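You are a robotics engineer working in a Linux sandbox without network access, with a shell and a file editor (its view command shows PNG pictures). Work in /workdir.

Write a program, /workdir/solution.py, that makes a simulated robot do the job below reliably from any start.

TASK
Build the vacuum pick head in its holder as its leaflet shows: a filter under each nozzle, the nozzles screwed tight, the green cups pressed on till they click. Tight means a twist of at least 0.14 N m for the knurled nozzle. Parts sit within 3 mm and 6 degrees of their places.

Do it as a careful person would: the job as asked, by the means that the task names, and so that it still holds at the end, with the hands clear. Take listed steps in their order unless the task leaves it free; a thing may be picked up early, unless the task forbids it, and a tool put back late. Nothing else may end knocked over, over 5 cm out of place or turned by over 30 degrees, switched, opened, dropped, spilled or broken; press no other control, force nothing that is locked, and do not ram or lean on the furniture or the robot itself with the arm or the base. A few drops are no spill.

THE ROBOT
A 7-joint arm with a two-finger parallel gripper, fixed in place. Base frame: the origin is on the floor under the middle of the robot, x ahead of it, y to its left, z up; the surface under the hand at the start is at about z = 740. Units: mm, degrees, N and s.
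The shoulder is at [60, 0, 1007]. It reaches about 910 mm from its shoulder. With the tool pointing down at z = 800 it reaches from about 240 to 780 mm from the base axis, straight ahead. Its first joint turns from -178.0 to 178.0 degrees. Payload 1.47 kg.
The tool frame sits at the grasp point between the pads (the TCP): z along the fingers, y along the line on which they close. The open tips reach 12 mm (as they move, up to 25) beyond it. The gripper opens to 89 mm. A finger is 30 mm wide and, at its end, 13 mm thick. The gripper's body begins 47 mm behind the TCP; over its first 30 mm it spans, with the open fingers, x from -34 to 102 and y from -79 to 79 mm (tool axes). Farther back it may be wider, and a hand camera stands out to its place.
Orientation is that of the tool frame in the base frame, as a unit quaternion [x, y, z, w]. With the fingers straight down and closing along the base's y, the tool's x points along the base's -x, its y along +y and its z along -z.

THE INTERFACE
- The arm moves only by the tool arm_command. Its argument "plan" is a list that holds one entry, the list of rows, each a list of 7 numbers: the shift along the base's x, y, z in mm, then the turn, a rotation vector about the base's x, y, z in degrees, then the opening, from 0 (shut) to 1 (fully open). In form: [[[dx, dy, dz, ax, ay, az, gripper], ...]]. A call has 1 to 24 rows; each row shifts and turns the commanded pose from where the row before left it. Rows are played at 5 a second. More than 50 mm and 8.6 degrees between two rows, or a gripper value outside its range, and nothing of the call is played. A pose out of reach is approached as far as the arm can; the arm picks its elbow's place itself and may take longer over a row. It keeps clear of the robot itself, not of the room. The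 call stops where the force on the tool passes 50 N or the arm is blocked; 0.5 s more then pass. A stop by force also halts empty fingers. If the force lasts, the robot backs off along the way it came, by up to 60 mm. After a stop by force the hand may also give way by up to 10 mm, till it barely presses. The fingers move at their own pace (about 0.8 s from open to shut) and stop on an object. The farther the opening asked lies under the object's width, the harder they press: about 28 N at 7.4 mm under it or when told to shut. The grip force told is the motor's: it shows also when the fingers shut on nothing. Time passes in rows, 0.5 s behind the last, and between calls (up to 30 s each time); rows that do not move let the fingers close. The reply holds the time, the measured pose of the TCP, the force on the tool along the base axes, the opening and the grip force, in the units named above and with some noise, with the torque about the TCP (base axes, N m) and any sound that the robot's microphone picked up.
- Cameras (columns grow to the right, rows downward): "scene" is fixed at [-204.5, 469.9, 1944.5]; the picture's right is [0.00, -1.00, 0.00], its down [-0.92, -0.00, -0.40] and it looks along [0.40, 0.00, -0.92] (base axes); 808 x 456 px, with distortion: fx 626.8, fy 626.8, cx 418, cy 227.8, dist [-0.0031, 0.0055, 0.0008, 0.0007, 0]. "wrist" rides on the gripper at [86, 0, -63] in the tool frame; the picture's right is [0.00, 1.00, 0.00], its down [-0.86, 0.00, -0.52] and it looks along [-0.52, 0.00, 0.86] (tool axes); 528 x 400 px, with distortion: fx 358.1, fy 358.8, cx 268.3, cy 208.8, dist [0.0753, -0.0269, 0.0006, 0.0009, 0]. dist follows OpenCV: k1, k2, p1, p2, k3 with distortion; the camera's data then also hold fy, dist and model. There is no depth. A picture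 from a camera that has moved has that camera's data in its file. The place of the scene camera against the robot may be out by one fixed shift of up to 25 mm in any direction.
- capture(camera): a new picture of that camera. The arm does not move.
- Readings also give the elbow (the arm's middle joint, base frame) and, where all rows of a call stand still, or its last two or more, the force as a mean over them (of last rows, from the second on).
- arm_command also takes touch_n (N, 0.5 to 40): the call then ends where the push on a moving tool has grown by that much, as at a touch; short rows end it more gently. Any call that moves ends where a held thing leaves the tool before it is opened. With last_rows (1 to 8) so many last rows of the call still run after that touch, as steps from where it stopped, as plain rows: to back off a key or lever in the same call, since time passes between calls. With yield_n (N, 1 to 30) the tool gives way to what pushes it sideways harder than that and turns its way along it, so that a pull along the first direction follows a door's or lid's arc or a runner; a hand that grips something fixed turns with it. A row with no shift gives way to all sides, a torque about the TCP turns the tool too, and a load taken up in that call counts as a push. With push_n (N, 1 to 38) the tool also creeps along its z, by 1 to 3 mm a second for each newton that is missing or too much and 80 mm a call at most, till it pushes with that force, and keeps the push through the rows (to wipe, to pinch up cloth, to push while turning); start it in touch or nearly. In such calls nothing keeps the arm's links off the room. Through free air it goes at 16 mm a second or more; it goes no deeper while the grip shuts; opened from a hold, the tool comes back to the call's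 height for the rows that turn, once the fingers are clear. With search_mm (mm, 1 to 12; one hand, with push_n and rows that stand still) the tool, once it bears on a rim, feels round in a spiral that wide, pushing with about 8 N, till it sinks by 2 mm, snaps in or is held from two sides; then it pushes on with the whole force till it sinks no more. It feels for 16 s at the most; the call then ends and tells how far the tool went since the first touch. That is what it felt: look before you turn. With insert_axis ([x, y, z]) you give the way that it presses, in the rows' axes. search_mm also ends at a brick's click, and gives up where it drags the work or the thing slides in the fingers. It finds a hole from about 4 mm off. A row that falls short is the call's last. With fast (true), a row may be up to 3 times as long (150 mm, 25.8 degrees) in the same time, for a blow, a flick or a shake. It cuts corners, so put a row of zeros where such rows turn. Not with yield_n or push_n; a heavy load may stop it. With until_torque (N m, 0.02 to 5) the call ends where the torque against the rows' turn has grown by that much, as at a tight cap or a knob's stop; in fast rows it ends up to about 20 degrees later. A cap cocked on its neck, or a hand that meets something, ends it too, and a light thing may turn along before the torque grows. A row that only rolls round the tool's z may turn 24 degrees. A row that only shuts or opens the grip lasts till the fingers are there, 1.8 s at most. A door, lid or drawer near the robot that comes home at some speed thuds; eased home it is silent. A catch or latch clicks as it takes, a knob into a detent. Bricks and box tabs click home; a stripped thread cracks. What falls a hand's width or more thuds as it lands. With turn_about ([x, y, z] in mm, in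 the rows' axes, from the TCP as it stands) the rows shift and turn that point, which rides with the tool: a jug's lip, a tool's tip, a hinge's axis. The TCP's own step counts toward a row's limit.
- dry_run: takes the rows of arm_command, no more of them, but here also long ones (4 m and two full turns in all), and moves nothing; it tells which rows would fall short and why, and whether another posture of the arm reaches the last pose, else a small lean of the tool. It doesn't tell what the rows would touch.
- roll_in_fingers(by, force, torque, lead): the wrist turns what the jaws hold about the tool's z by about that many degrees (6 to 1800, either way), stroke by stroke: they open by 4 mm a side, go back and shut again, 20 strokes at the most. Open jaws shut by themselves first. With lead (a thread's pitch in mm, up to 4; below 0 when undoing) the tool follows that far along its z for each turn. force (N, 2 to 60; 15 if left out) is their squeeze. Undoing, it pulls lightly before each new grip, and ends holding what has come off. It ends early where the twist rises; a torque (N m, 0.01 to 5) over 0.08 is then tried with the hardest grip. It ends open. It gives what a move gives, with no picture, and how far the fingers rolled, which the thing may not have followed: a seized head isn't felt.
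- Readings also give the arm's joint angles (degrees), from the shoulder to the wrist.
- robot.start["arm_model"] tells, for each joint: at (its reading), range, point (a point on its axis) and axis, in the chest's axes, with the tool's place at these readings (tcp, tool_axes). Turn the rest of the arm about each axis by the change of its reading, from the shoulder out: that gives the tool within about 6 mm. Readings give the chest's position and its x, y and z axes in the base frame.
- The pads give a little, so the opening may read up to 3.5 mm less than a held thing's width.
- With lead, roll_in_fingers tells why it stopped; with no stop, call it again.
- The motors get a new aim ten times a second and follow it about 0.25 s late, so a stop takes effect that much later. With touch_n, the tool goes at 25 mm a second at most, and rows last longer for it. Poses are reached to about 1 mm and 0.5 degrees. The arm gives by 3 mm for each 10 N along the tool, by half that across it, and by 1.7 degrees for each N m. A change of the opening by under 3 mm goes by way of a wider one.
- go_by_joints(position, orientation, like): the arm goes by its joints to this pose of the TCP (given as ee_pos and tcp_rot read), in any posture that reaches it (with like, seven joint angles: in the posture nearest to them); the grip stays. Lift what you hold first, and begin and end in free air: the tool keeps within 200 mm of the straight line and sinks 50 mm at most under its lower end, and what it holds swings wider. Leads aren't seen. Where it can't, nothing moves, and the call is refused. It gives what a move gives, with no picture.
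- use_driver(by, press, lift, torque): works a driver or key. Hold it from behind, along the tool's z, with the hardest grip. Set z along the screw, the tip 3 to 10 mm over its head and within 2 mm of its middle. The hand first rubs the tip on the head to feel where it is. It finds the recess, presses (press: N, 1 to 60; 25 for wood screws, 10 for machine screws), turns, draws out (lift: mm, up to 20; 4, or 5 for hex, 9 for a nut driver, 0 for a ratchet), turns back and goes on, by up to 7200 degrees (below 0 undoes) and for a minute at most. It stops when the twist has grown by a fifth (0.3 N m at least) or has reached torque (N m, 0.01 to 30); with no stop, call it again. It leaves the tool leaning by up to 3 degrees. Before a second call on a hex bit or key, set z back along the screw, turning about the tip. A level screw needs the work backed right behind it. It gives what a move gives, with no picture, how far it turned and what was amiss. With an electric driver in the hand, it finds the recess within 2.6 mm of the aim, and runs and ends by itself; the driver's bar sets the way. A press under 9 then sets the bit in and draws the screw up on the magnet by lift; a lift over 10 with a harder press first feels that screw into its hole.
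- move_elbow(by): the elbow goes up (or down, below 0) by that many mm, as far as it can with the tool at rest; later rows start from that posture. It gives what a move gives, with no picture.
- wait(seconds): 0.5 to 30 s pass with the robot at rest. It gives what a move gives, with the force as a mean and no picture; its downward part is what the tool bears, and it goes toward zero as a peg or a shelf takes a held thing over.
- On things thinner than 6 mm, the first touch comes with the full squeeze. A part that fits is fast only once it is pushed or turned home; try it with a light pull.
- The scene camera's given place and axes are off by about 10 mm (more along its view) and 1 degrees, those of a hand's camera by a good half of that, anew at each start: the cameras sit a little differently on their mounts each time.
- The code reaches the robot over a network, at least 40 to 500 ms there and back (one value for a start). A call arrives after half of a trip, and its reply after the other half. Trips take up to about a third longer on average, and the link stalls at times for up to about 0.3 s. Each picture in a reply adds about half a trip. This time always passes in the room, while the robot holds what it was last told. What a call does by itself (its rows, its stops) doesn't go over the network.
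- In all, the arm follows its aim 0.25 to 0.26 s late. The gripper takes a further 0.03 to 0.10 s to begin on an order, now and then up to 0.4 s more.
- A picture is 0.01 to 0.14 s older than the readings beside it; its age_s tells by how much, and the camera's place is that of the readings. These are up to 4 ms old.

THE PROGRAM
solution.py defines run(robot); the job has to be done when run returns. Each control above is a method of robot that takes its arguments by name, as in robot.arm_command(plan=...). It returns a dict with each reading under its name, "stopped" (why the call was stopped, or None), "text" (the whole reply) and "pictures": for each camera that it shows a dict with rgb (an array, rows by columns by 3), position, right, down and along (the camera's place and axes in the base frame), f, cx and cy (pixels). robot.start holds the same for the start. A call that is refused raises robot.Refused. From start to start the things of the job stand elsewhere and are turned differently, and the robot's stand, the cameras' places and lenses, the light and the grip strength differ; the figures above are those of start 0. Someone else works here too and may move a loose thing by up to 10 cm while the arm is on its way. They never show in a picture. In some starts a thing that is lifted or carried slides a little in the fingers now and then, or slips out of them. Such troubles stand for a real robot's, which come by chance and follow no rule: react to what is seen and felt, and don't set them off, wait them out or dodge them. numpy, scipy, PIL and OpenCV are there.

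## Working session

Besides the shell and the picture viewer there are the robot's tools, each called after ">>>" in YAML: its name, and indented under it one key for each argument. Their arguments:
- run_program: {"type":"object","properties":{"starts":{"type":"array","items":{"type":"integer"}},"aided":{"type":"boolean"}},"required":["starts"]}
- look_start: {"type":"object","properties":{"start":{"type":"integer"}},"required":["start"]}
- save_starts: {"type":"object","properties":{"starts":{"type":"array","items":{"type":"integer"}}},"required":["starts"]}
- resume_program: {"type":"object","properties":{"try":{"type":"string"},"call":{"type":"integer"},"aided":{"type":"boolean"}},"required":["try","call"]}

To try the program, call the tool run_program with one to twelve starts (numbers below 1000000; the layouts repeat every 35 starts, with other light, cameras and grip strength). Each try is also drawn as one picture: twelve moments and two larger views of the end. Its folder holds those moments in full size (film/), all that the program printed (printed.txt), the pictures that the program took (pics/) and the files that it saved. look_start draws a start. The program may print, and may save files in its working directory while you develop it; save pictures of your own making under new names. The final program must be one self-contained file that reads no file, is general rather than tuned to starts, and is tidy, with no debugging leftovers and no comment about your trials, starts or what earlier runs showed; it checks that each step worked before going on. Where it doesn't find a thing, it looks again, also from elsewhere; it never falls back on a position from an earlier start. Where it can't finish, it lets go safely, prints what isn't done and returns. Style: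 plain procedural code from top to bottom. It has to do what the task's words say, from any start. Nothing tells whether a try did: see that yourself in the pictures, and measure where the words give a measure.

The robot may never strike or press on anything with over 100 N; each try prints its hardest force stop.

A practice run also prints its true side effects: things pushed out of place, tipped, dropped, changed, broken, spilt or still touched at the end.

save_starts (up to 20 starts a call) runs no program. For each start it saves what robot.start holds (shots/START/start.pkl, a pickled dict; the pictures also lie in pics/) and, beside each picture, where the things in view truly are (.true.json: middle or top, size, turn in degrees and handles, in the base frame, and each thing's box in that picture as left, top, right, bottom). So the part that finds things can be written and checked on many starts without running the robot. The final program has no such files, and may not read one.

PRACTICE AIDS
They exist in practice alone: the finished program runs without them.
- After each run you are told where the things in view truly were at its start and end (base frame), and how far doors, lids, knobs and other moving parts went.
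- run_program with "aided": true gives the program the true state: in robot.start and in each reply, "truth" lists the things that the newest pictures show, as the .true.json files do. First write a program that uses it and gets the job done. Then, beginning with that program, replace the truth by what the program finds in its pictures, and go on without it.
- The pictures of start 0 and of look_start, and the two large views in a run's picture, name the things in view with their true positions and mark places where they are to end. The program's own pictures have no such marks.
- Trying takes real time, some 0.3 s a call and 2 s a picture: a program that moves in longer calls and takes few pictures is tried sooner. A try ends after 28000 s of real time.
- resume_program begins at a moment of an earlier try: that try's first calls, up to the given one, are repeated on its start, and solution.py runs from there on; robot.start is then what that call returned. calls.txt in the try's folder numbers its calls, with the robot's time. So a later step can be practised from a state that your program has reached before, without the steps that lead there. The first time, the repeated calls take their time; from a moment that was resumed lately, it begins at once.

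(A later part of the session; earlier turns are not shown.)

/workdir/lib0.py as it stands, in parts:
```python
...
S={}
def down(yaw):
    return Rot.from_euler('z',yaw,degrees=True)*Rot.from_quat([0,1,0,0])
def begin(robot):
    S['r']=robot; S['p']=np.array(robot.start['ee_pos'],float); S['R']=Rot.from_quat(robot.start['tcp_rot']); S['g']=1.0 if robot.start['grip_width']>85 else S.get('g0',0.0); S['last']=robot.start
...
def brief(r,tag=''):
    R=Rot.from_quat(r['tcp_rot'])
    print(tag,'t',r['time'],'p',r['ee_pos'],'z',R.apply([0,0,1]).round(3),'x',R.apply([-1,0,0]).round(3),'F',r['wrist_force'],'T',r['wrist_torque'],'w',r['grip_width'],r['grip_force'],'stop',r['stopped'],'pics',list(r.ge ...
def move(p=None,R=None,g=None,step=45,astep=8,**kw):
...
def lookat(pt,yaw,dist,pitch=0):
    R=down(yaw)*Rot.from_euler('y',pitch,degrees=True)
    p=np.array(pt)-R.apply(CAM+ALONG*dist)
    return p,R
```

>>> run_program:
  starts: [10]
  aided: true

```text
start 10: the program ran to its end; ended at 22 s after 17 calls; force stops 0; side effects: none; picture: runs/004_start10/film.png
truly, at the start (base frame, mm): pick head body middle [544.0, 21.0, 769.0], turned 126.0 degrees; bronze filter middle [395.0, 247.0, 752.0], turned -168.0 degrees; bronze filter middle [594.0, 301.0, 752.0], turned -46.0 degrees; bronze filter middle [590.0, 403.0, 752.0], turned 100.0 degrees; knurled nozzle middle [648.0, 245.0, 764.0], turned 49.0 degrees; suction cup middle [673.0, 195.0, 753.0], turned 31.0 degrees; knurled nozzle middle [337.0, 219.0, 764.0], turned -51.0 degrees; suction cup middle [455.0, 125.0, 753.0], turned 66.0 degrees; knurled nozzle middle [618.0, 334.0, 764.0], turned -43.0 degrees; suction cup middle [670.0, 150.0, 753.0], turned -17.0 degrees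; pick head leaflet middle [727.0, 444.0, 873.0], turned -45.0 degrees
truly, at the end (base frame, mm): pick head body middle [544.0, 21.0, 769.0], turned 126.0 degrees; bronze filter middle [395.0, 247.0, 752.0], turned -168.0 degrees; bronze filter middle [594.0, 301.0, 752.0], turned -46.0 degrees; bronze filter middle [590.0, 403.0, 752.0], turned 100.0 degrees; knurled nozzle middle [648.0, 245.0, 764.0], turned 49.0 degrees; suction cup middle [673.0, 195.0, 753.0], turned 31.0 degrees; knurled nozzle middle [337.0, 219.0, 764.0], turned -51.0 degrees; knurled nozzle middle [618.0, 334.0, 764.0], turned -43.0 degrees; suction cup middle [670.0, 150.0, 753.0], turned -17.0 degrees; pick head leaflet middle [727.0, 444.0, 873.0], turned -45.0 degrees
[224.6, -68.5, 1246.1]
joints allow a turn about the tool's z of: [360.0, -20.0]
chest position: [0.0, 0.0, 1007.1]
chest axes: [[1.0, 0.0, 0.0], [0.0, 1.0, 0.0], [0.0, 0.0, 1.0]]
taken
 t 13.4 p [649.7, 159.9, 864.6] z [ 0.001  0.003 -1.   ] x [0.819 0.574 0.003] F [-0.4, 0.3, 0.1] T [-0.07, 0.01, -0.01] w 88.8 0.0 stop None pics []
time: 13.4
ee_pos: [649.7, 159.9, 864.6]
tcp_rot: [-0.301, 0.954, 0.001, 0.001]
wrist_force: [-0.4, 0.3, 0.1]
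wrist_torque: [-0.07, 0.01, -0.01]
grip_width: 88.8
grip_force: 0.0
joint angles: [-26.3, 49.2, 59.1, 86.4, -43.7, 69.5, -175.4]
elbow: [293.2, -65.9, 1178.3]
joints allow a turn about the tool's z of: [360.0, 0.0]
chest position: [0.0, 0.0, 1007.1]
chest axes: [[1.0, 0.0, 0.0], [0.0, 1.0, 0.0], [0.0, 0.0, 1.0]]
taken
 t 15.3 p [671.2, 174.7, 821.4] z [ 0.003 -0.001 -1.   ] x [0.82  0.572 0.001] F [0.8, 0.3, -0.8] T [0.0, 0.04, 0.02] w 88.8 0.0 stop None pics []
time: 15.3
ee_pos: [671.2, 174.7, 821.4]
tcp_rot: [-0.3, 0.954, -0.001, 0.001]
wrist_force: [0.8, 0.3, -0.8]
wrist_torque: [0.0, 0.04, 0.02]
grip_width: 88.8
grip_force: 0.0
joint angles: [-20.0, 55.6, 54.6, 80.2, -46.6, 67.9, -174.8]
elbow: [317.4, -46.4, 1146.9]
joints allow a turn about the tool's z of: [360.0, 0.0]
chest position: [0.0, 0.0, 1007.1]
chest axes: [[1.0, 0.0, 0.0], [0.0, 1.0, 0.0], [0.0, 0.0, 1.0]]
taken
 t 18.0 p [527.5, 9.9, 898.2] z [ 0.006  0.002 -1.   ] x [0.82  0.572 0.006] F [-1.4, -0.6, -0.7] T [0.02, -0.02, 0.02] w 88.8 0.1 stop None pics []
time: 18.0
ee_pos: [527.5, 9.9, 898.2]
tcp_rot: [-0.3, 0.954, 0.0, 0.003]
wrist_force: [-1.4, -0.6, -0.7]
wrist_torque: [0.02, -0.02, 0.02]
grip_width: 88.8
grip_force: 0.1
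joint angles: [-76.6, 50.8, 93.5, 120.0, -53.8, 73.8, -175.6]
elbow: [163.7, -207.8, 1193.9]
joints allow a turn about the tool's z of: [360.0, 0.0]
chest position: [0.0, 0.0, 1007.1]
chest axes: [[1.0, -0.0001, 0.0], [0.0001, 1.0, 0.0], [0.0, 0.0, 1.0]]
taken
 t 21.1 p [593.2, 310.8, 852.2] z [ 0.001 -0.004 -1.   ] x [ 0.821  0.571 -0.001] F [0.2, -0.1, 0.0] T [0.03, 0.03, 0.0] w 88.8 0.0 stop None pics []
time: 21.1
ee_pos: [593.2, 310.8, 852.2]
tcp_rot: [-0.299, 0.954, -0.002, 0.0]
wrist_force: [0.2, -0.1, 0.0]
wrist_torque: [0.03, 0.03, 0.0]
grip_width: 88.8
grip_force: 0.0
joint angles: [-14.1, 59.0, 69.1, 83.8, -55.9, 75.8, -155.4]
elbow: [323.8, -16.0, 1140.2]
joints allow a turn about the tool's z of: [360.0, -20.0]
chest position: [0.0, 0.0, 1007.1]
chest axes: [[1.0, 0.0, 0.0], [0.0, 1.0, 0.0], [0.0, 0.0, 1.0]]
taken
```

```bash
cd /workdir; ls runs/004_start10 runs/004_start10/pics; cat runs/004_start10/calls.txt | cut -c1-200; cat > tmp/m.py <<'E'
import sys,cv2,numpy as np
# m.py out cols scale files...
out,cols,sc=sys.argv[1],int(sys.argv[2]),float(sys.argv[3])
ims=[]
for f in sys.argv[4:]:
    crop=None
    if ':' in f:
        f,c=f.split(':'); crop=list(map(int,c.split(',')))
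    im=cv2.imread(f)
    if crop: im=im[crop[1]:crop[3],crop[0]:crop[2]]
    im=cv2.resize(im,None,fx=sc,fy=sc,interpolation=cv2.INTER_CUBIC if sc>1 else cv2.INTER_AREA)
    cv2.putText(im,f.split('/')[-1][:-4],(3,14),0,0.45,(0,0,255),1)
    ims.append(im)
h=max(i.shape[0] for i in ims);w=max(i.shape[1] for i in ims)
ims=[np.pad(i,((0,h-i.shape[0]),(0,w-i.shape[1]),(0,0))) for i in ims]
while len(ims)%cols: ims.append(ims[0]*0)
cv2.imwrite(out,np.vstack([np.hstack(ims[k:k+cols]) for k in range(0,len(ims),cols)]))
E
python3 tmp/m.py tmp/a.png 2 1.6 $(ls runs/004_start10/pics/*wrist.png | tail -8 | head -4);python3 tmp/m.py tmp/b.png 2 1.6 $(ls runs/004_start10/pics/*wrist.png | tail -4)
```

```text
runs/004_start10:
calls.txt
film
film.png
pics
printed.txt
solution.py

runs/004_start10/pics:
000_scene.json
000_scene.png
000_wrist.json
000_wrist.png
002_wrist.json
002_wrist.png
004_wrist.json
004_wrist.png
007_wrist.json
007_wrist.png
010_wrist.json
010_wrist.png
012_wrist.json
012_wrist.png
014_wrist.json
014_wrist.png
017_wrist.json
017_wrist.png
019_wrist.json
019_wrist.png
020_scene.json
020_scene.png
1 2.5 s arm_command
2 2.9 s capture
3 4.6 s arm_command
4 5.0 s capture
5 8.3 s arm_command
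6 8.8 s capture
7 11.2 s arm_command
8 11.6 s capture
9 13.4 s arm_command
10 13.9 s capture
11 15.3 s arm_command
12 15.7 s capture
13 18.0 s arm_command
14 18.6 s capture
15 21.1 s arm_command
16 21.6 s capture
17 22.1 s capture
```

View /workdir/tmp/a.png

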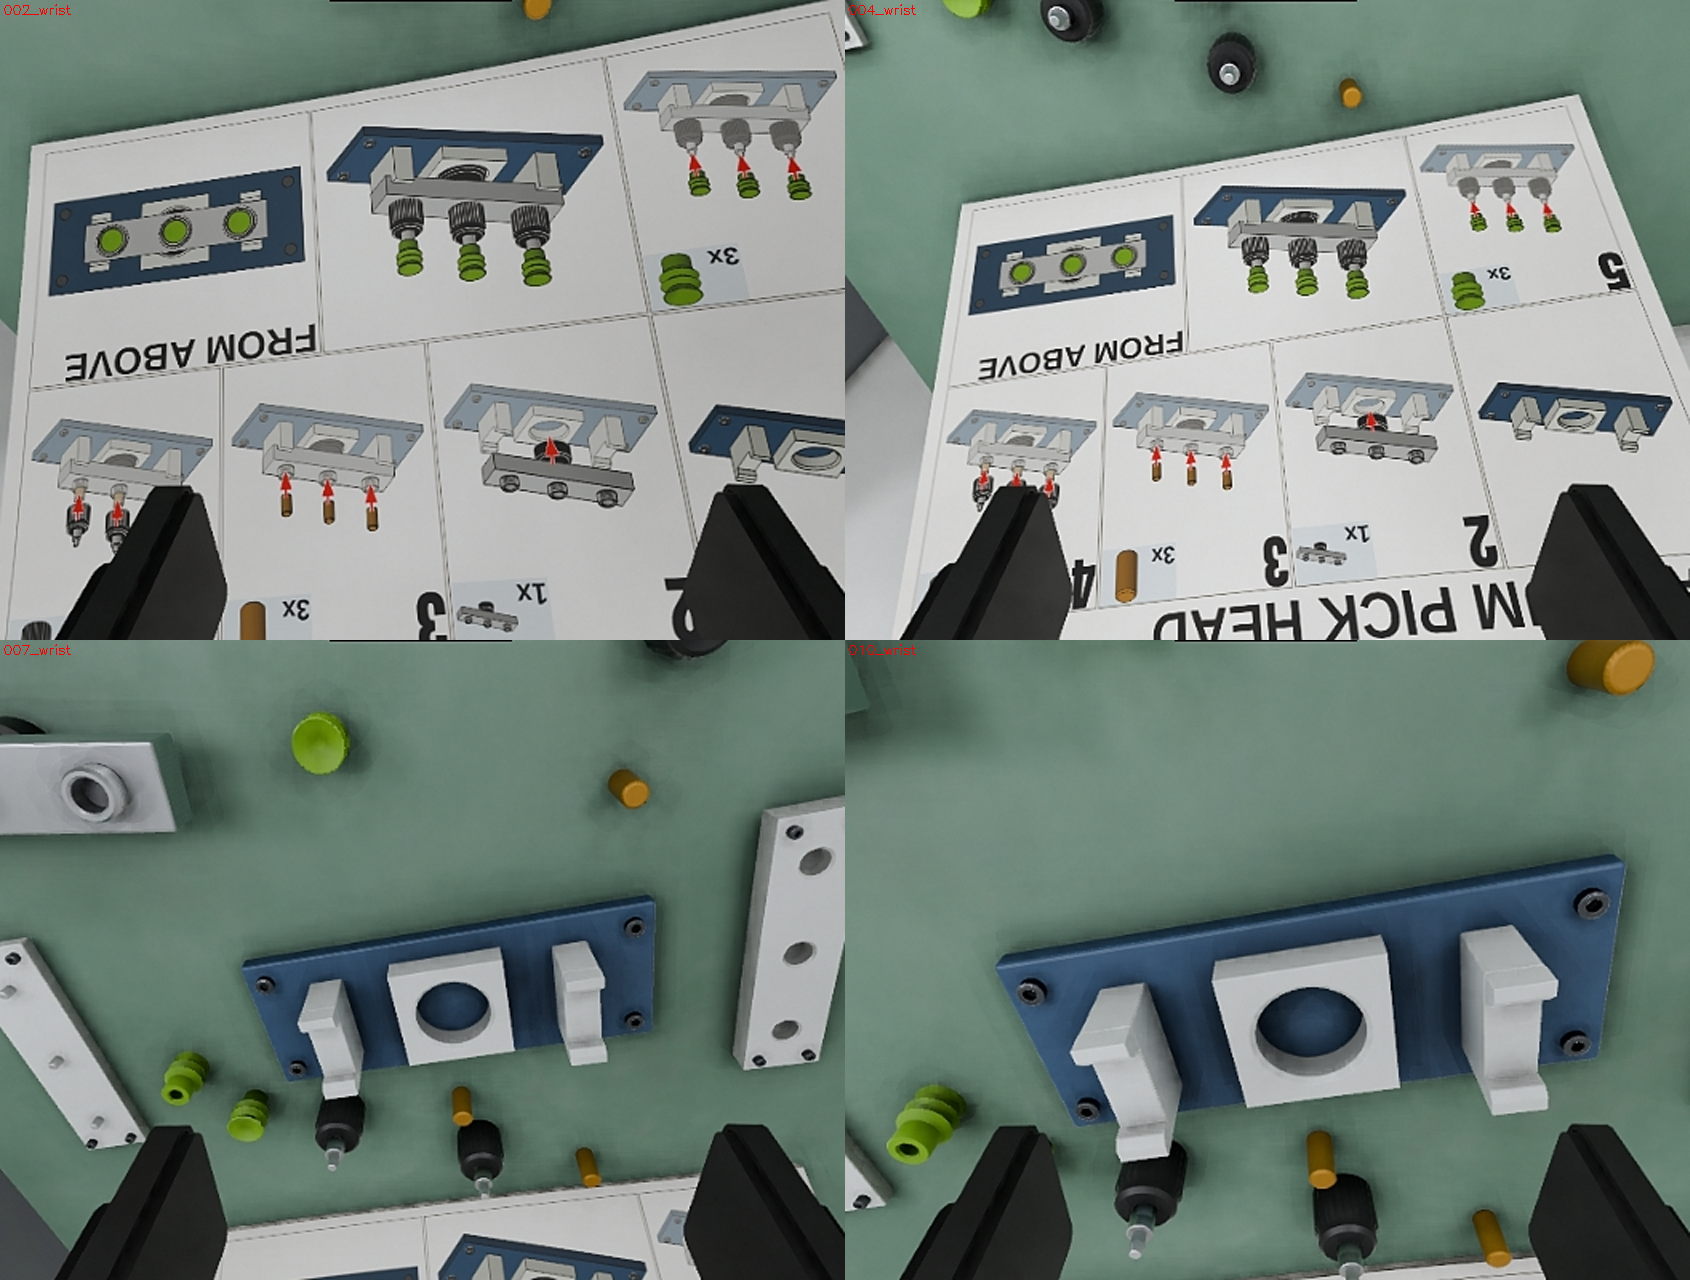

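View /workdir/tmp/b.png

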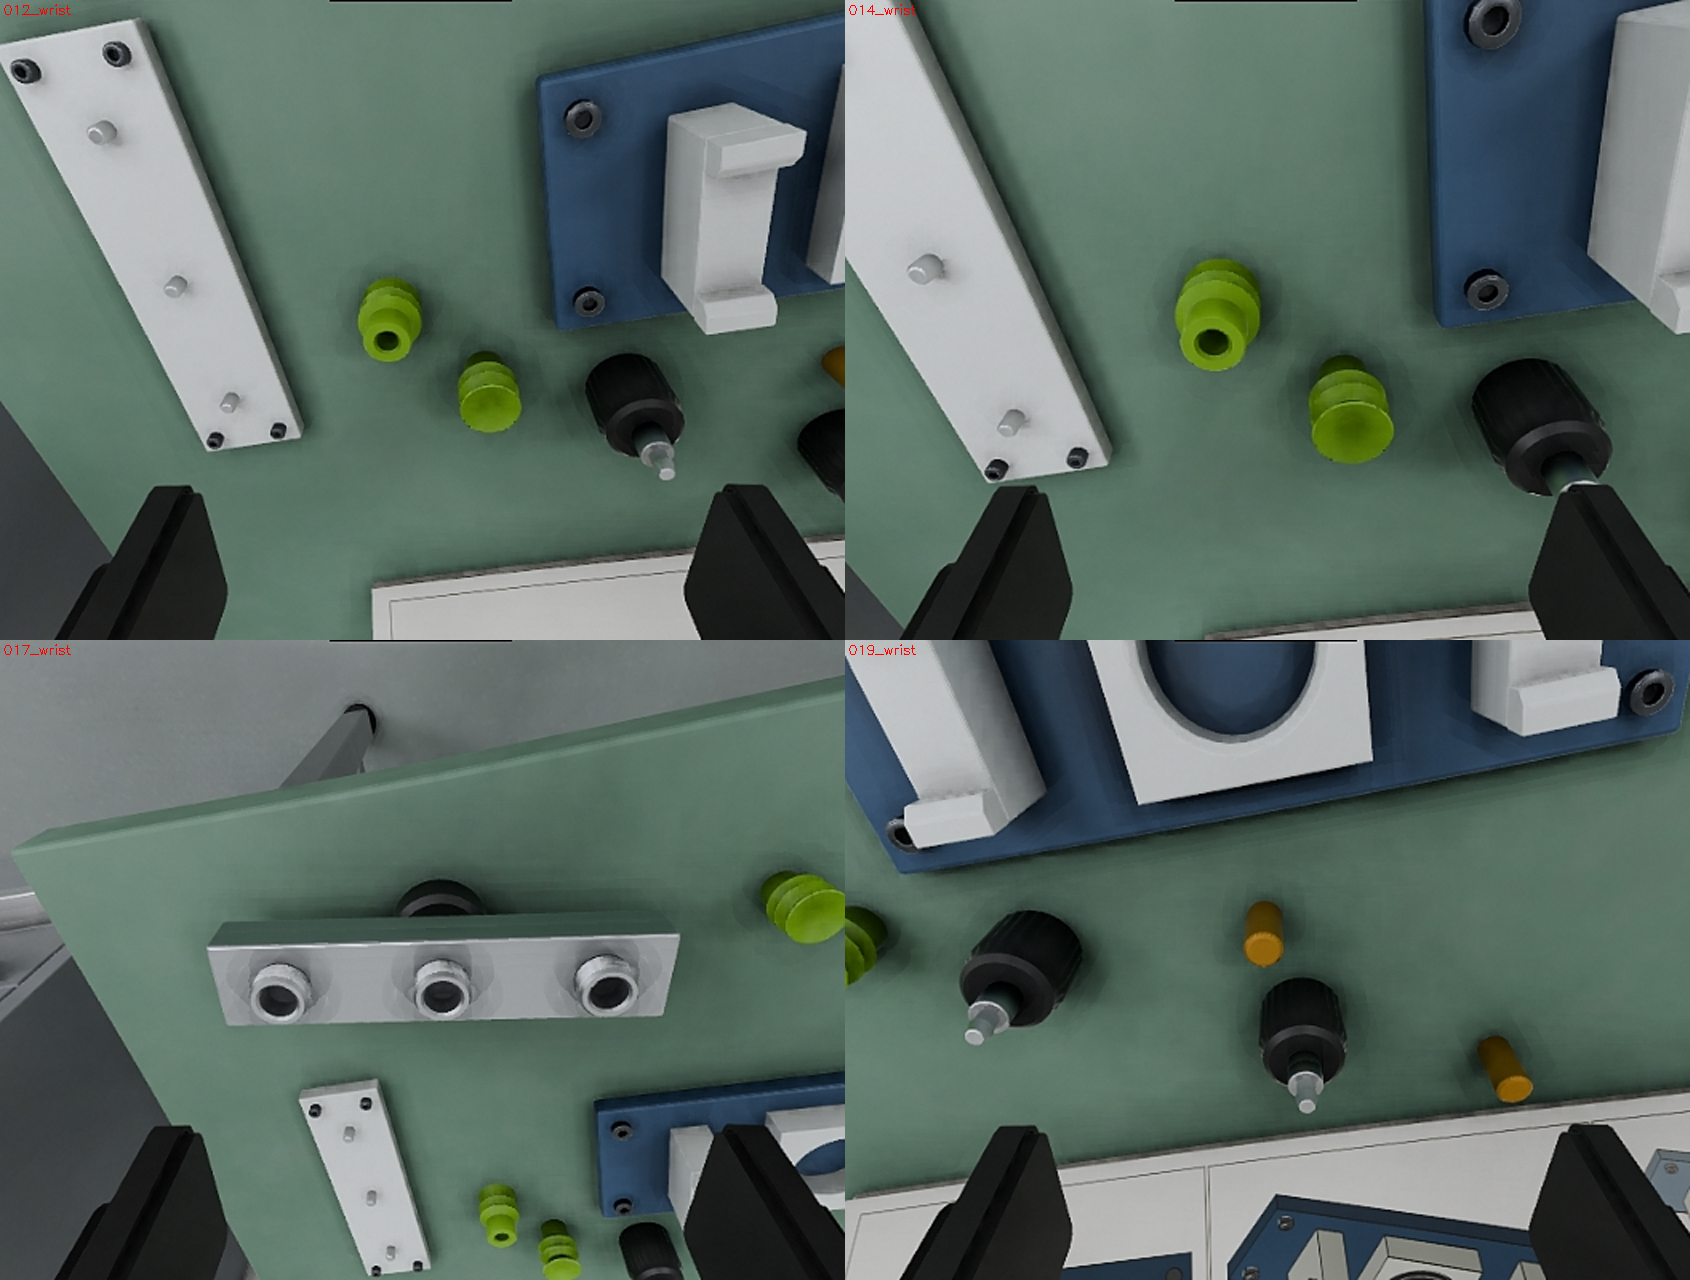

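```bash
cd /workdir; python3 -c "
import cv2
im=cv2.imread('runs/004_start10/pics/002_wrist.png')
im=cv2.rotate(im,cv2.ROTATE_180)
cv2.imwrite('tmp/a.png',cv2.resize(im,None,fx=3,fy=3,interpolation=cv2.INTER_CUBIC))"; cat runs/004_start10/pics/002_wrist.json; head -c 2500 runs/004_start10/printed.txt
```

```text
{"position": [545.0, 317.8, 1050.8], "right": [-0.5761, 0.8173, 0.0018], "down": [0.5678, 0.3986, 0.7202], "along": [0.588, 0.4159, -0.6937], "f": 358.1, "cx": 268.3, "cy": 208.8, "fy": 358.8, "dist": [0.0753, -0.0269, 0.0006, 0.0009, 0], "model": "radial", "age_s": 0.101}[{'name': 'pick head body', 'centre': [544.0, 21.0, 769.0], 'size': [160.0, 40.0, 58.0], 'yaw': 126.0, 'tilt': 0, 'foot_top_z': [740.0, 798.0]}, {'name': 'bronze filter', 'centre': [395.0, 247.0, 752.0], 'size': [12.0, 12.0, 24.0], 'yaw': -168.0, 'tilt': 0, 'foot_top_z': [740.0, 764.0]}, {'name': 'bronze filter', 'centre': [594.0, 301.0, 752.0], 'size': [12.0, 12.0, 24.0], 'yaw': -46.0, 'tilt': 0, 'foot_top_z': [740.0, 764.0]}, {'name': 'bronze filter', 'centre': [590.0, 403.0, 752.0], 'size': [12.0, 12.0, 24.0], 'yaw': 100.0, 'tilt': 0, 'foot_top_z': [740.0, 764.0]}, {'name': 'knurled nozzle', 'centre': [648.0, 245.0, 764.0], 'size': [30.0, 30.0, 49.0], 'yaw': 49.0, 'tilt': 0, 'foot_top_z': [740.0, 789.0]}, {'name': 'suction cup', 'centre': [673.0, 195.0, 753.0], 'size': [21.0, 21.0, 26.0], 'yaw': 31.0, 'tilt': 0, 'foot_top_z': [740.0, 766.0]}, {'name': 'knurled nozzle', 'centre': [337.0, 219.0, 764.0], 'size': [30.0, 30.0, 49.0], 'yaw': -51.0, 'tilt': 0, 'foot_top_z': [740.0, 789.0]}, {'name': 'suction cup', 'centre': [455.0, 125.0, 753.0], 'size': [21.0, 21.0, 26.0], 'yaw': 66.0, 'tilt': 0, 'foot_top_z': [740.0, 766.0]}, {'name': 'knurled nozzle', 'centre': [618.0, 334.0, 764.0], 'size': [30.0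, 30.0, 49.0], 'yaw': -43.0, 'tilt': 0, 'foot_top_z': [740.0, 789.0]}, {'name': 'suction cup', 'centre': [670.0, 150.0, 753.0], 'size': [21.0, 21.0, 26.0], 'yaw': -17.0, 'tilt': 180, 'foot_top_z': [740.0, 766.0]}, {'name': 'pick head leaflet', 'centre': [727.0, 444.0, 873.0], 'size': [420.0, 193.0, 265.0], 'yaw': -45.0, 'tilt': 0, 'foot_top_z': [740.0, 1005.0]}]
 t 2.5 p [626.3, 375.4, 1012.0] z [ 0.209  0.148 -0.967] x [0.79  0.558 0.256] F [0.5, 0.6, 0.8] T [0.02, 0.0, -0.04] w 88.8 0.1 stop None pics []
time: 2.5
ee_pos: [626.3, 375.4, 1012.0]
tcp_rot: [-0.3, 0.945, 0.039, 0.123]
wrist_force: [0.5, 0.6, 0.8]
wrist_torque: [0.02, 0.0, -0.04]
grip_width: 88.8
grip_force: 0.1
joint angles: [20.3, 31.0, 18.7, 73.4, -10.8, 62.3, -176.0]
elbow: [236.9, 82.5, 1230.8]
joints allow a turn about the tool's z of: [360.0, 0.0]
chest position: [0.0, 0.0, 1007.1]
chest axes: [[1.0, 0.0, 0.0], [0.0, 1.0, 0.0], [0.0, 0.0, 1.0]]
taken
 t 4.6 p [613.7, 367.1, 1082.2] z [ 0.072  0.056 -0.996] x [0.814 0.574 0.092] F [0.2, 0.5, 0.0] T [-0.02, 0.01, 0.0] w 88.8 0.0 stop None pics []
time: 4.6
ee_pos: [613.7, 367.1, 1082.2]
tcp_rot: [-0.302, 0.952, 0.016, 0.043]
wrist_force: [0.2, 0.5, 0.0]
wrist_torque: [-0.02, 0.01, 0.0]
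grip_width: 88.8
grip_force: 0.0
joint angles: [25.8, 48.3, 2
```

View /workdir/tmp/a.png

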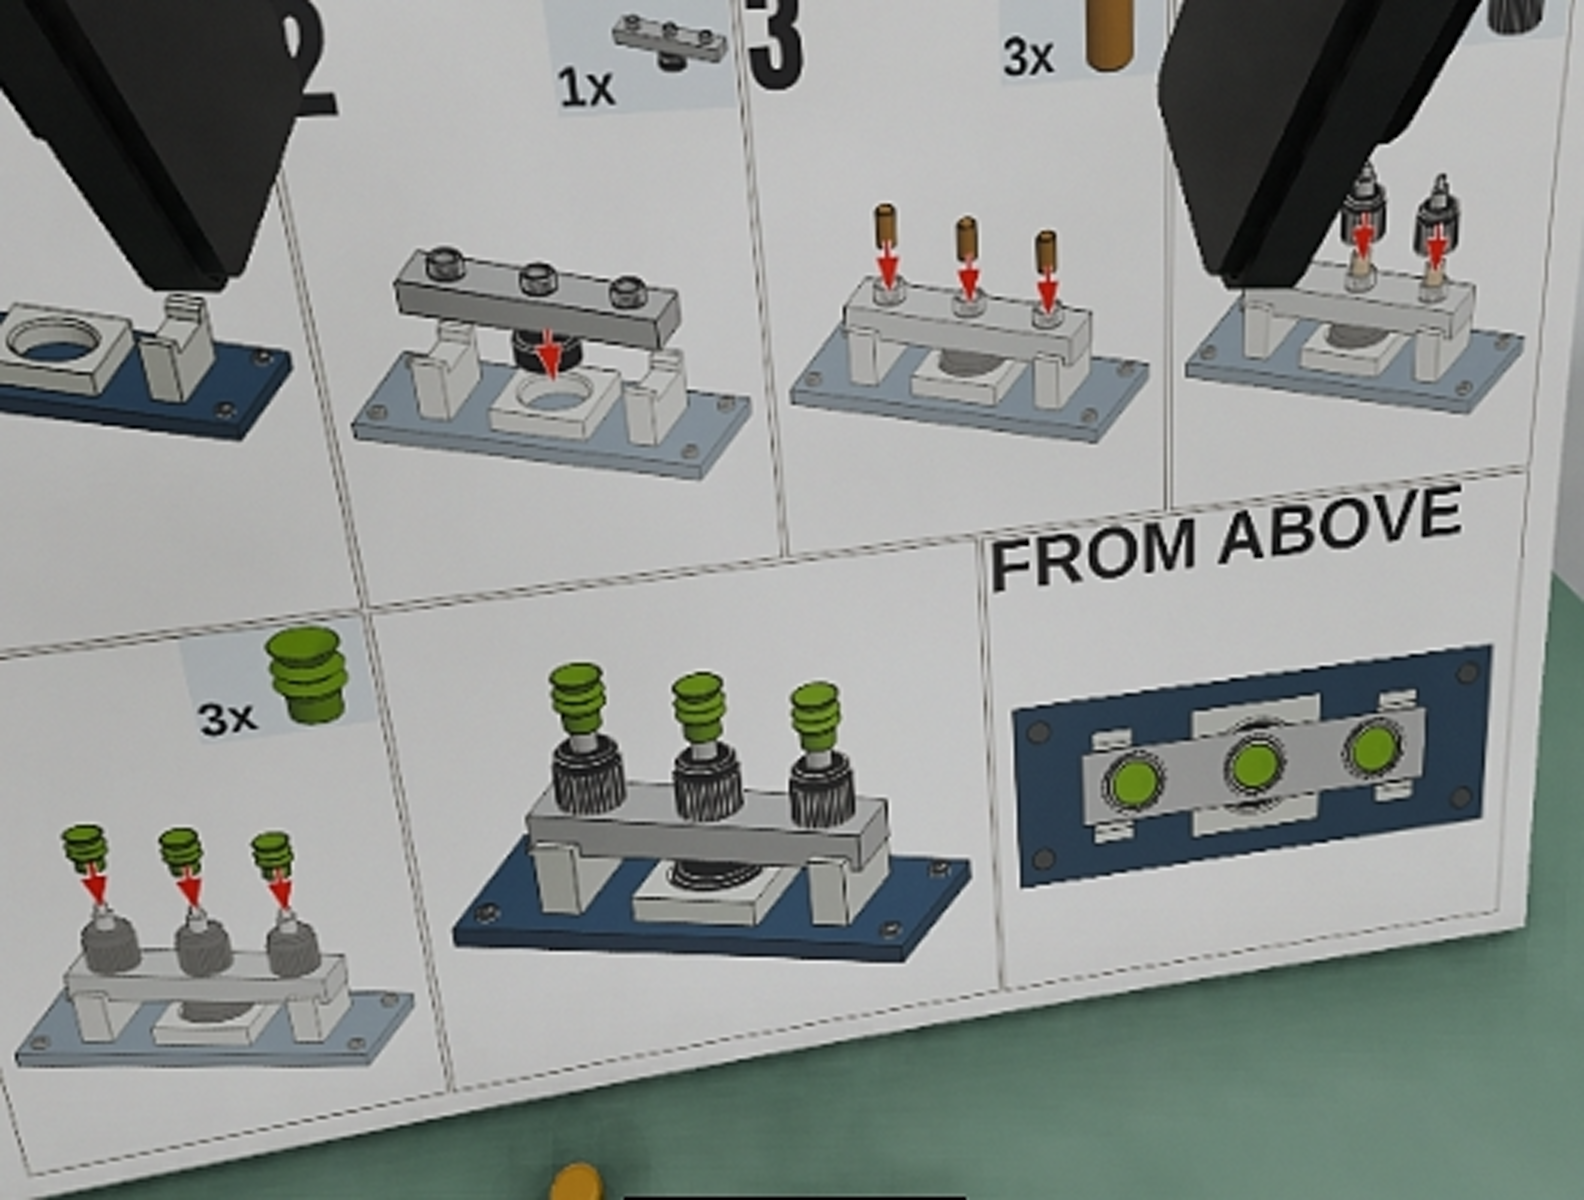

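View /workdir/runs/004_start10/film.png

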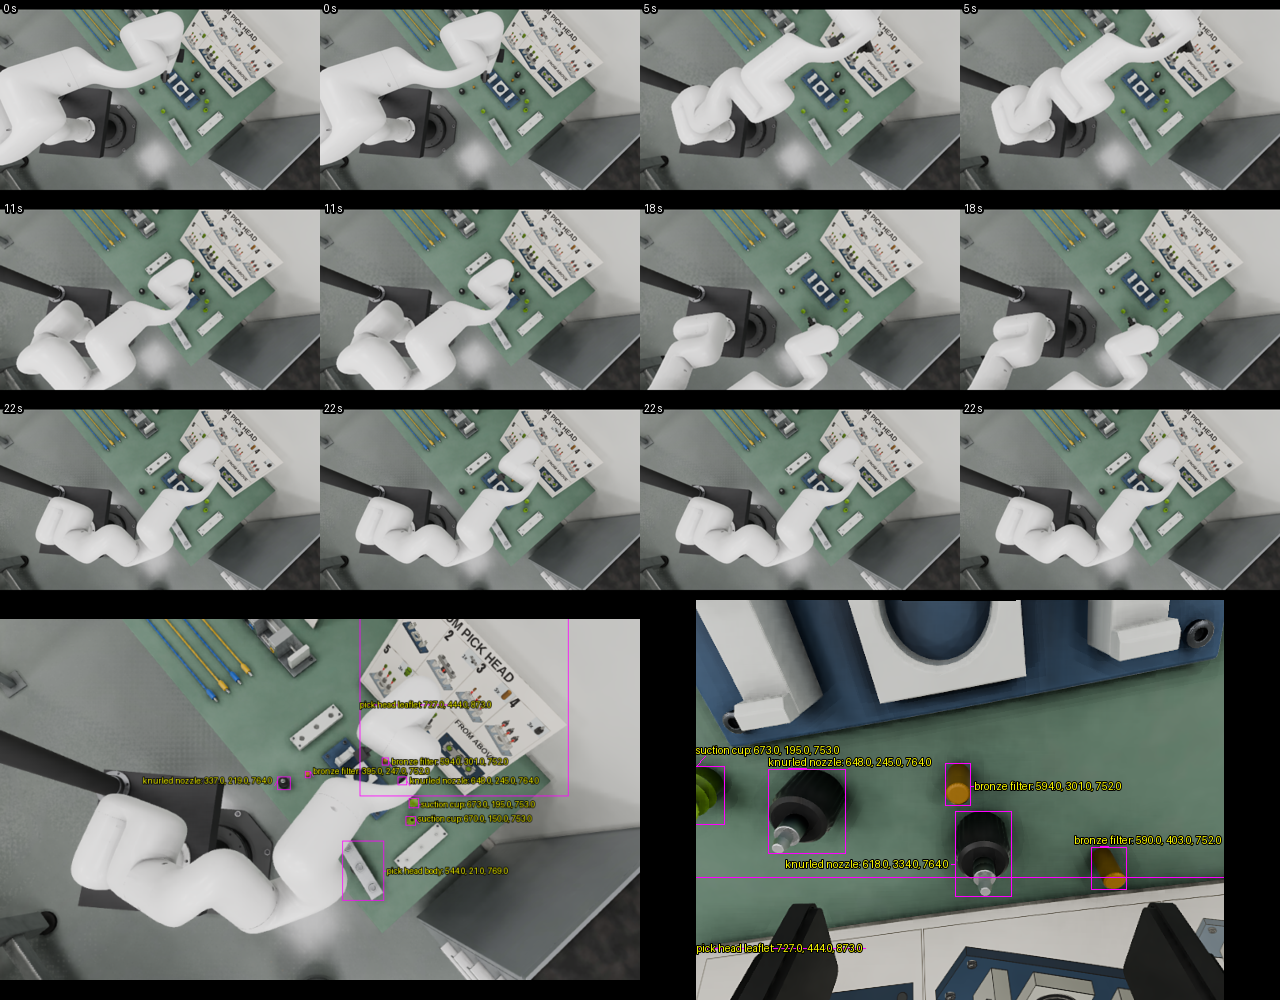

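```bash
cd /workdir; cat >> lib0.py <<'E'
def goyaw(p,yaw,pitch=0,g=None):
    # moves with continuous yaw
    y0=S.get('yaw',0); n=max(1,int(np.ceil(abs(yaw-y0)/120))); p0=S['p'].copy()
    for k in range(1,n+1):
        r=move(p0+(np.array(p)-p0)*k/n, down(y0+(yaw-y0)*k/n)*Rot.from_euler('y',pitch,degrees=True),g)
    S['yaw']=yaw
    return r
LOG=[]
def cap(cam='wrist',tag=''):
    r=S['r'].capture(camera=cam)
    LOG.append((tag,cam,r,S['last']))
    return r
def savelog(name='log.pkl'):
    pickle.dump(LOG,open(name,'wb'))
E
cat > solution.py <<'E'
import sys; sys.path.insert(0,'/workdir')
exec(open('/workdir/lib0.py').read())
def run(robot):
    begin(robot)
    def shot(pt,yaw,dist,pitch=0,tag=''):
        p,R=lookat(pt,yaw,dist,pitch)
        r=goyaw(p,yaw,pitch); brief(r); print(r['joint angles'])
        robot.wait(seconds=0.5)
        r=cap('wrist',tag)
        return r
    H=[535,240,765]
    r=shot(H,-20,300,0,'holder')
    print({k:v for k,v in r.items() if k not in('wrist','pictures')})
    shot(H,-45,250,20,'holder')
    shot(H,-90,250,0,'holder')
    shot(H,-135,230,10,'holder')
    shot(H,-135,250,31,'holder')
    shot(H,-180,260,0,'holder')
    shot(H,-225,260,-10,'holder')
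    shot(H,-270,250,15,'holder')
    shot(H,-310,230,0,'holder')
    B=[544,21,785]
    shot(B,-310,200,-10,'body')
    shot(B,-230,220,-10,'body')
    shot(B,-150,190,-20,'body')
    shot(B,-145,200,31,'body')
    shot(B,-60,220,0,'body')
    N=[337,219,765]
    shot(N,-60,200,0,'noz')
    shot(N,-60,150,0,'noz')
    shot(N,-120,170,-20,'noz')
    shot(N,-200,160,25,'noz')
    C=[455,125,753]
    shot(C,-200,170,0,'cup')
    shot(C,-270,170,-20,'cup')
    shot(C,-300,150,20,'cup')
    C=[670,165,753]
    shot(C,-300,200,0,'cup2')
    shot(C,-270,150,0,'cup2')
    shot(C,-270,170,-15,'cup2')
    move(S['p']+[0,0,100])
    goyaw([420,60,900],-270)
    for g in (0.7,0.5,0.35,0.24,0.13,0.0):
        r=move(g=g); r=move(g=g); brief(r); cap('wrist','g')
    savelog()
E
```

```text
(no output)
```

>>> run_program:
  starts: [10]

```text
start 10: the program ran to its end; ended at 127 s after 92 calls; force stops 0; side effects: none; picture: runs/005_start10/film.png
truly, at the start (base frame, mm): pick head body middle [544.0, 21.0, 769.0], turned 126.0 degrees; bronze filter middle [395.0, 247.0, 752.0], turned -168.0 degrees; bronze filter middle [594.0, 301.0, 752.0], turned -46.0 degrees; bronze filter middle [590.0, 403.0, 752.0], turned 100.0 degrees; knurled nozzle middle [648.0, 245.0, 764.0], turned 49.0 degrees; suction cup middle [673.0, 195.0, 753.0], turned 31.0 degrees; knurled nozzle middle [337.0, 219.0, 764.0], turned -51.0 degrees; suction cup middle [455.0, 125.0, 753.0], turned 66.0 degrees; knurled nozzle middle [618.0, 334.0, 764.0], turned -43.0 degrees; suction cup middle [670.0, 150.0, 753.0], turned -17.0 degrees; pick head leaflet middle [727.0, 444.0, 873.0], turned -45.0 degrees
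truly, at the end (base frame, mm): pick head body middle [544.0, 21.0, 769.0], turned 126.0 degrees; bronze filter middle [395.0, 247.0, 752.0], turned -168.0 degrees; bronze filter middle [594.0, 301.0, 752.0], turned -46.0 degrees; bronze filter middle [590.0, 403.0, 752.0], turned 100.0 degrees; knurled nozzle middle [648.0, 245.0, 764.0], turned 49.0 degrees; suction cup middle [673.0, 195.0, 753.0], turned 31.0 degrees; knurled nozzle middle [337.0, 219.0, 764.0], turned -51.0 degrees; suction cup middle [455.0, 125.0, 753.0], turned 66.0 degrees; knurled nozzle middle [618.0, 334.0, 764.0], turned -43.0 degrees; suction cup middle [670.0, 150.0, 753.0], turned -17.0 degrees
 -2.4, 37.1, -81.4]
 t 71.8 p [351.3, 245.5, 842.5] z [-0.168 -0.292 -0.941] x [-0.472 -0.814  0.337] F [0.2, 0.5, -0.5] T [-0.04, 0.0, 0.02] w 88.8 0.1 stop None pics []
[46.3, 8.1, -3.1, 127.5, -5.9, 63.5, -13.3]
 t 77.2 p [304.8, 230.8, 830.9] z [ 0.4   -0.146 -0.905] x [-0.85   0.309 -0.426] F [-0.8, -0.2, -1.3] T [0.0, 0.0, -0.04] w 88.8 0.0 stop None pics []
[39.8, -14.2, 13.6, 159.7, -40.5, 33.1, 107.2]
 t 81.0 p [457.3, 124.4, 835.8] z [-0.005  0.005 -1.   ] x [-0.938  0.347  0.007] F [0.4, -0.6, 0.4] T [0.0, 0.02, -0.02] w 88.8 0.1 stop None pics []
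[33.5, 2.3, -16.3, 138.3, 1.7, 39.7, 36.2]
 t 85.7 p [454.5, 95.3, 830.3] z [ 0.005  0.344 -0.939] x [0.006 0.939 0.344] F [0.6, -0.6, 0.4] T [0.02, -0.03, -0.04] w 88.8 0.0 stop None pics []
[26.6, 0.9, -20.3, 142.4, 33.3, 39.0, 70.0]
 t 89.9 p [470.0, 151.4, 811.1] z [-0.168 -0.299 -0.939] x [ 0.471  0.813 -0.343] F [0.2, -0.1, -0.3] T [0.0, 0.01, -0.01] w 88.8 0.1 stop None pics []
[44.6, 20.0, -20.2, 118.9, -5.6, 58.7, 148.3]
 t 93.7 p [660.6, 149.0, 861.2] z [-0.001 -0.003 -1.   ] x [ 0.498  0.867 -0.003] F [0.3, -0.6, 0.2] T [-0.01, 0.02, 0.03] w 88.8 0.0 stop None pics []
[26.7, 35.7, -16.6, 86.2, 11.1, 59.7, 127.3]
 t 97.3 p [670.0, 173.3, 819.1] z [-0.004 -0.004 -1.   ] x [ 0.003  1.    -0.004] F [0.1, 0.4, 0.4] T [-0.01, 0.0, -0.01] w 88.8 0.0 stop None pics []
[23.5, 41.5, -10.2, 82.9, 7.9, 56.5, 101.5]
 t 101.3 p [669.8, 143.4, 833.5] z [-0.001  0.259 -0.966] x [0.002 0.966 0.259] F [0.6, -0.7, -0.1] T [0.01, 0.04, -0.01] w 88.8 0.0 stop None pics []
[11.4, 36.8, -3.4, 89.0, 21.0, 53.9, 86.4]
 t 110.9 p [420.4, 60.6, 900.7] z [-0.    -0.003 -1.   ] x [ 0.003  1.    -0.003] F [-1.1, 0.5, -0.1] T [-0.03, 0.0, -0.01] w 61.9 0.1 stop None pics []
 t 114.1 p [420.4, 60.6, 900.7] z [-0.    -0.003 -1.   ] x [ 0.003  1.    -0.003] F [-0.3, 0.3, 0.7] T [-0.01, 0.03, -0.03] w 44.0 0.1 stop None pics []
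 t 117.0 p [420.4, 60.6, 900.7] z [-0.    -0.003 -1.   ] x [ 0.003  1.    -0.003] F [0.0, -0.3, 1.0] T [0.0, 0.02, 0.02] w 31.0 0.0 stop None pics []
 t 120.1 p [420.4, 60.6, 900.7] z [-0.    -0.003 -1.   ] x [ 0.003  1.    -0.003] F [-0.5, -0.2, 0.5] T [-0.02, -0.05, 0.03] w 21.1 0.0 stop None pics []
 t 123.1 p [420.4, 60.6, 900.7] z [-0.    -0.003 -1.   ] x [ 0.003  1.    -0.003] F [-0.6, 0.2, -0.2] T [0.04, 0.01, 0.05] w 12.0 0.0 stop None pics []
 t 126.0 p [420.4, 60.6, 900.7] z [-0.    -0.003 -1.   ] x [ 0.003  1.    -0.003] F [-0.3, 0.1, 0.3] T [0.01, -0.03, -0.02] w 0.0 22.1 stop None pics []
```

```bash
cd /workdir; ls runs/005_start10 ; ls *.pkl; head -c 3000 runs/005_start10/printed.txt; F=($(ls runs/005_start10/pics/*wrist.png)); python3 tmp/m.py tmp/a.png 3 1 ${F[@]:1:9}; python3 tmp/m.py tmp/b.png 3 1 ${F[@]:10:9}; python3 tmp/m.py tmp/c.png 3 1 ${F[@]:19:12}
```

```text
calls.txt
film
film.png
log.pkl
pics
printed.txt
solution.py
 t 1.3 p [470.1, 263.9, 958.2] z [ 0.002 -0.002 -1.   ] x [ 0.94  -0.341  0.002] F [0.6, 0.6, 1.0] T [0.02, 0.0, -0.04] w 88.8 0.1 stop None pics []
[33.1, 4.0, -0.3, 113.8, -0.3, 62.2, -127.1]
{'stopped': None, 'text': 'taken', 'taken': ''}
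 t 4.9 p [543.7, 233.4, 921.9] z [-0.241  0.241 -0.94 ] x [ 0.663 -0.667 -0.341] F [0.9, -0.1, -0.1] T [-0.03, 0.01, 0.02] w 88.8 0.2 stop None pics []
[22.4, 21.8, -4.7, 96.0, 20.3, 72.8, -124.7]
 t 10.1 p [534.5, 283.2, 916.5] z [ 0.     0.003 -1.   ] x [ 0.    -1.    -0.003] F [-0.4, 0.0, 0.1] T [-0.01, 0.02, -0.04] w 88.8 0.1 stop None pics []
[39.3, 18.5, -9.6, 102.0, 3.6, 59.8, -61.6]
 t 14.9 p [541.8, 247.1, 903.2] z [ 0.123  0.124 -0.985] x [-0.695 -0.697 -0.175] F [0.6, 0.1, 0.7] T [0.02, -0.03, -0.01] w 88.8 0.1 stop None pics []
[40.0, 11.6, -14.4, 116.8, 9.0, 42.7, -25.1]
 t 18.3 p [506.1, 211.3, 917.5] z [ 0.363  0.366 -0.857] x [-0.604 -0.607 -0.516] F [-0.4, 0.3, -1.0] T [-0.02, 0.01, -0.01] w 88.8 0.2 stop None pics []
[39.3, -5.3, -14.0, 142.4, 34.4, 16.1, -51.2]
 t 22.5 p [582.7, 239.8, 925.1] z [-0.002  0.002 -1.   ] x [-1.     0.004  0.002] F [-0.5, 0.3, -0.2] T [-0.01, -0.01, -0.01] w 88.8 0.0 stop None pics []
[39.3, 23.0, -17.5, 94.8, 7.8, 63.4, 19.8]
 t 26.5 p [587.1, 186.0, 913.2] z [-0.119  0.123 -0.985] x [-0.696  0.698  0.171] F [0.0, 0.0, 0.2] T [0.03, -0.02, 0.0] w 88.8 0.1 stop None pics []
[34.9, 24.8, -22.7, 94.3, 19.1, 68.9, 50.8]
 t 30.8 p [535.0, 236.0, 922.4] z [ 0.006 -0.257 -0.966] x [ 0.009  0.966 -0.257] F [0.0, -1.2, -0.2] T [0.04, -0.06, 0.0] w 88.8 0.0 stop None pics []
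[58.5, 22.1, -31.4, 99.0, -2.1, 68.8, 119.7]
 t 34.9 p [512.9, 214.5, 898.8] z [ 0.003  0.004 -1.   ] x [0.642 0.767 0.004] F [0.6, -0.1, 0.1] T [-0.02, 0.02, 0.0] w 88.8 0.2 stop None pics []
[58.9, 12.2, -35.4, 116.3, 8.8, 53.9, 149.0]
 t 39.5 p [521.1, -7.3, 889.3] z [ 0.117  0.131 -0.984] x [0.633 0.754 0.176] F [0.2, 0.8, -0.3] T [-0.03, 0.0, -0.02] w 88.8 0.0 stop None pics []
[42.1, 0.5, -45.9, 132.1, 12.5, 42.1, 117.3]
 t 45.2 p [575.7, -16.7, 904.1] z [-0.11   0.135 -0.985] x [-0.63   0.757  0.175] F [0.1, 0.0, 0.5] T [0.0, 0.02, 0.0] w 88.8 0.0 stop None pics []
[29.3, 21.8, -39.1, 103.6, 21.8, 68.5, 31.9]
 t 50.3 p [583.8, 43.6, 874.2] z [-0.295 -0.172 -0.94 ] x [-0.816 -0.466  0.341] F [-0.5, 0.1, -0.2] T [0.01, 0.0, -0.01] w 88.8 0.1 stop None pics []
[27.4, 33.0, -24.9, 88.9, 4.6, 78.9, -27.3]
 t 54.6 p [509.9, -2.8, 887.3] z [ 0.422  0.296 -0.857] x [-0.703 -0.49  -0.516] F [0.3, 0.4, -0.5] T [0.02, -0.04, -0.01] w 88.8 0.1 stop None pics []
[26.6, -8.5, -30.0, 147.4, 44.9, 21.0, -78.7]
 t 60.0 p [530.1, 45.5, 911.0] z [ 0.002 -0.001 -1.   ] x [ 0.504 -0.864  0.002] F [-0.4, 0.6, -0.2] T [0.0, 0.0, 0.01] w 88.8 0.0 stop None pics []
[28.8, 4.4, -23.7, 121.9, 2.1, 54.1, -116.3]
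 t 64.2 p [328.1, 233.9, 874.0] z [ 0.003 -0.002 -1.   ] x [ 0.5   -0.866  0.003] F [-0.4, 0.3, -0.5] T [0.01, 0.0, 0.0] w 88.8 0.1 stop None pics []
[48.1, -14.1, -6.9, 148.2, -2.7, 45.8, -76.7]
 t 67.5 p [342.3ls: cannot access '*.pkl': No such file or directory
```

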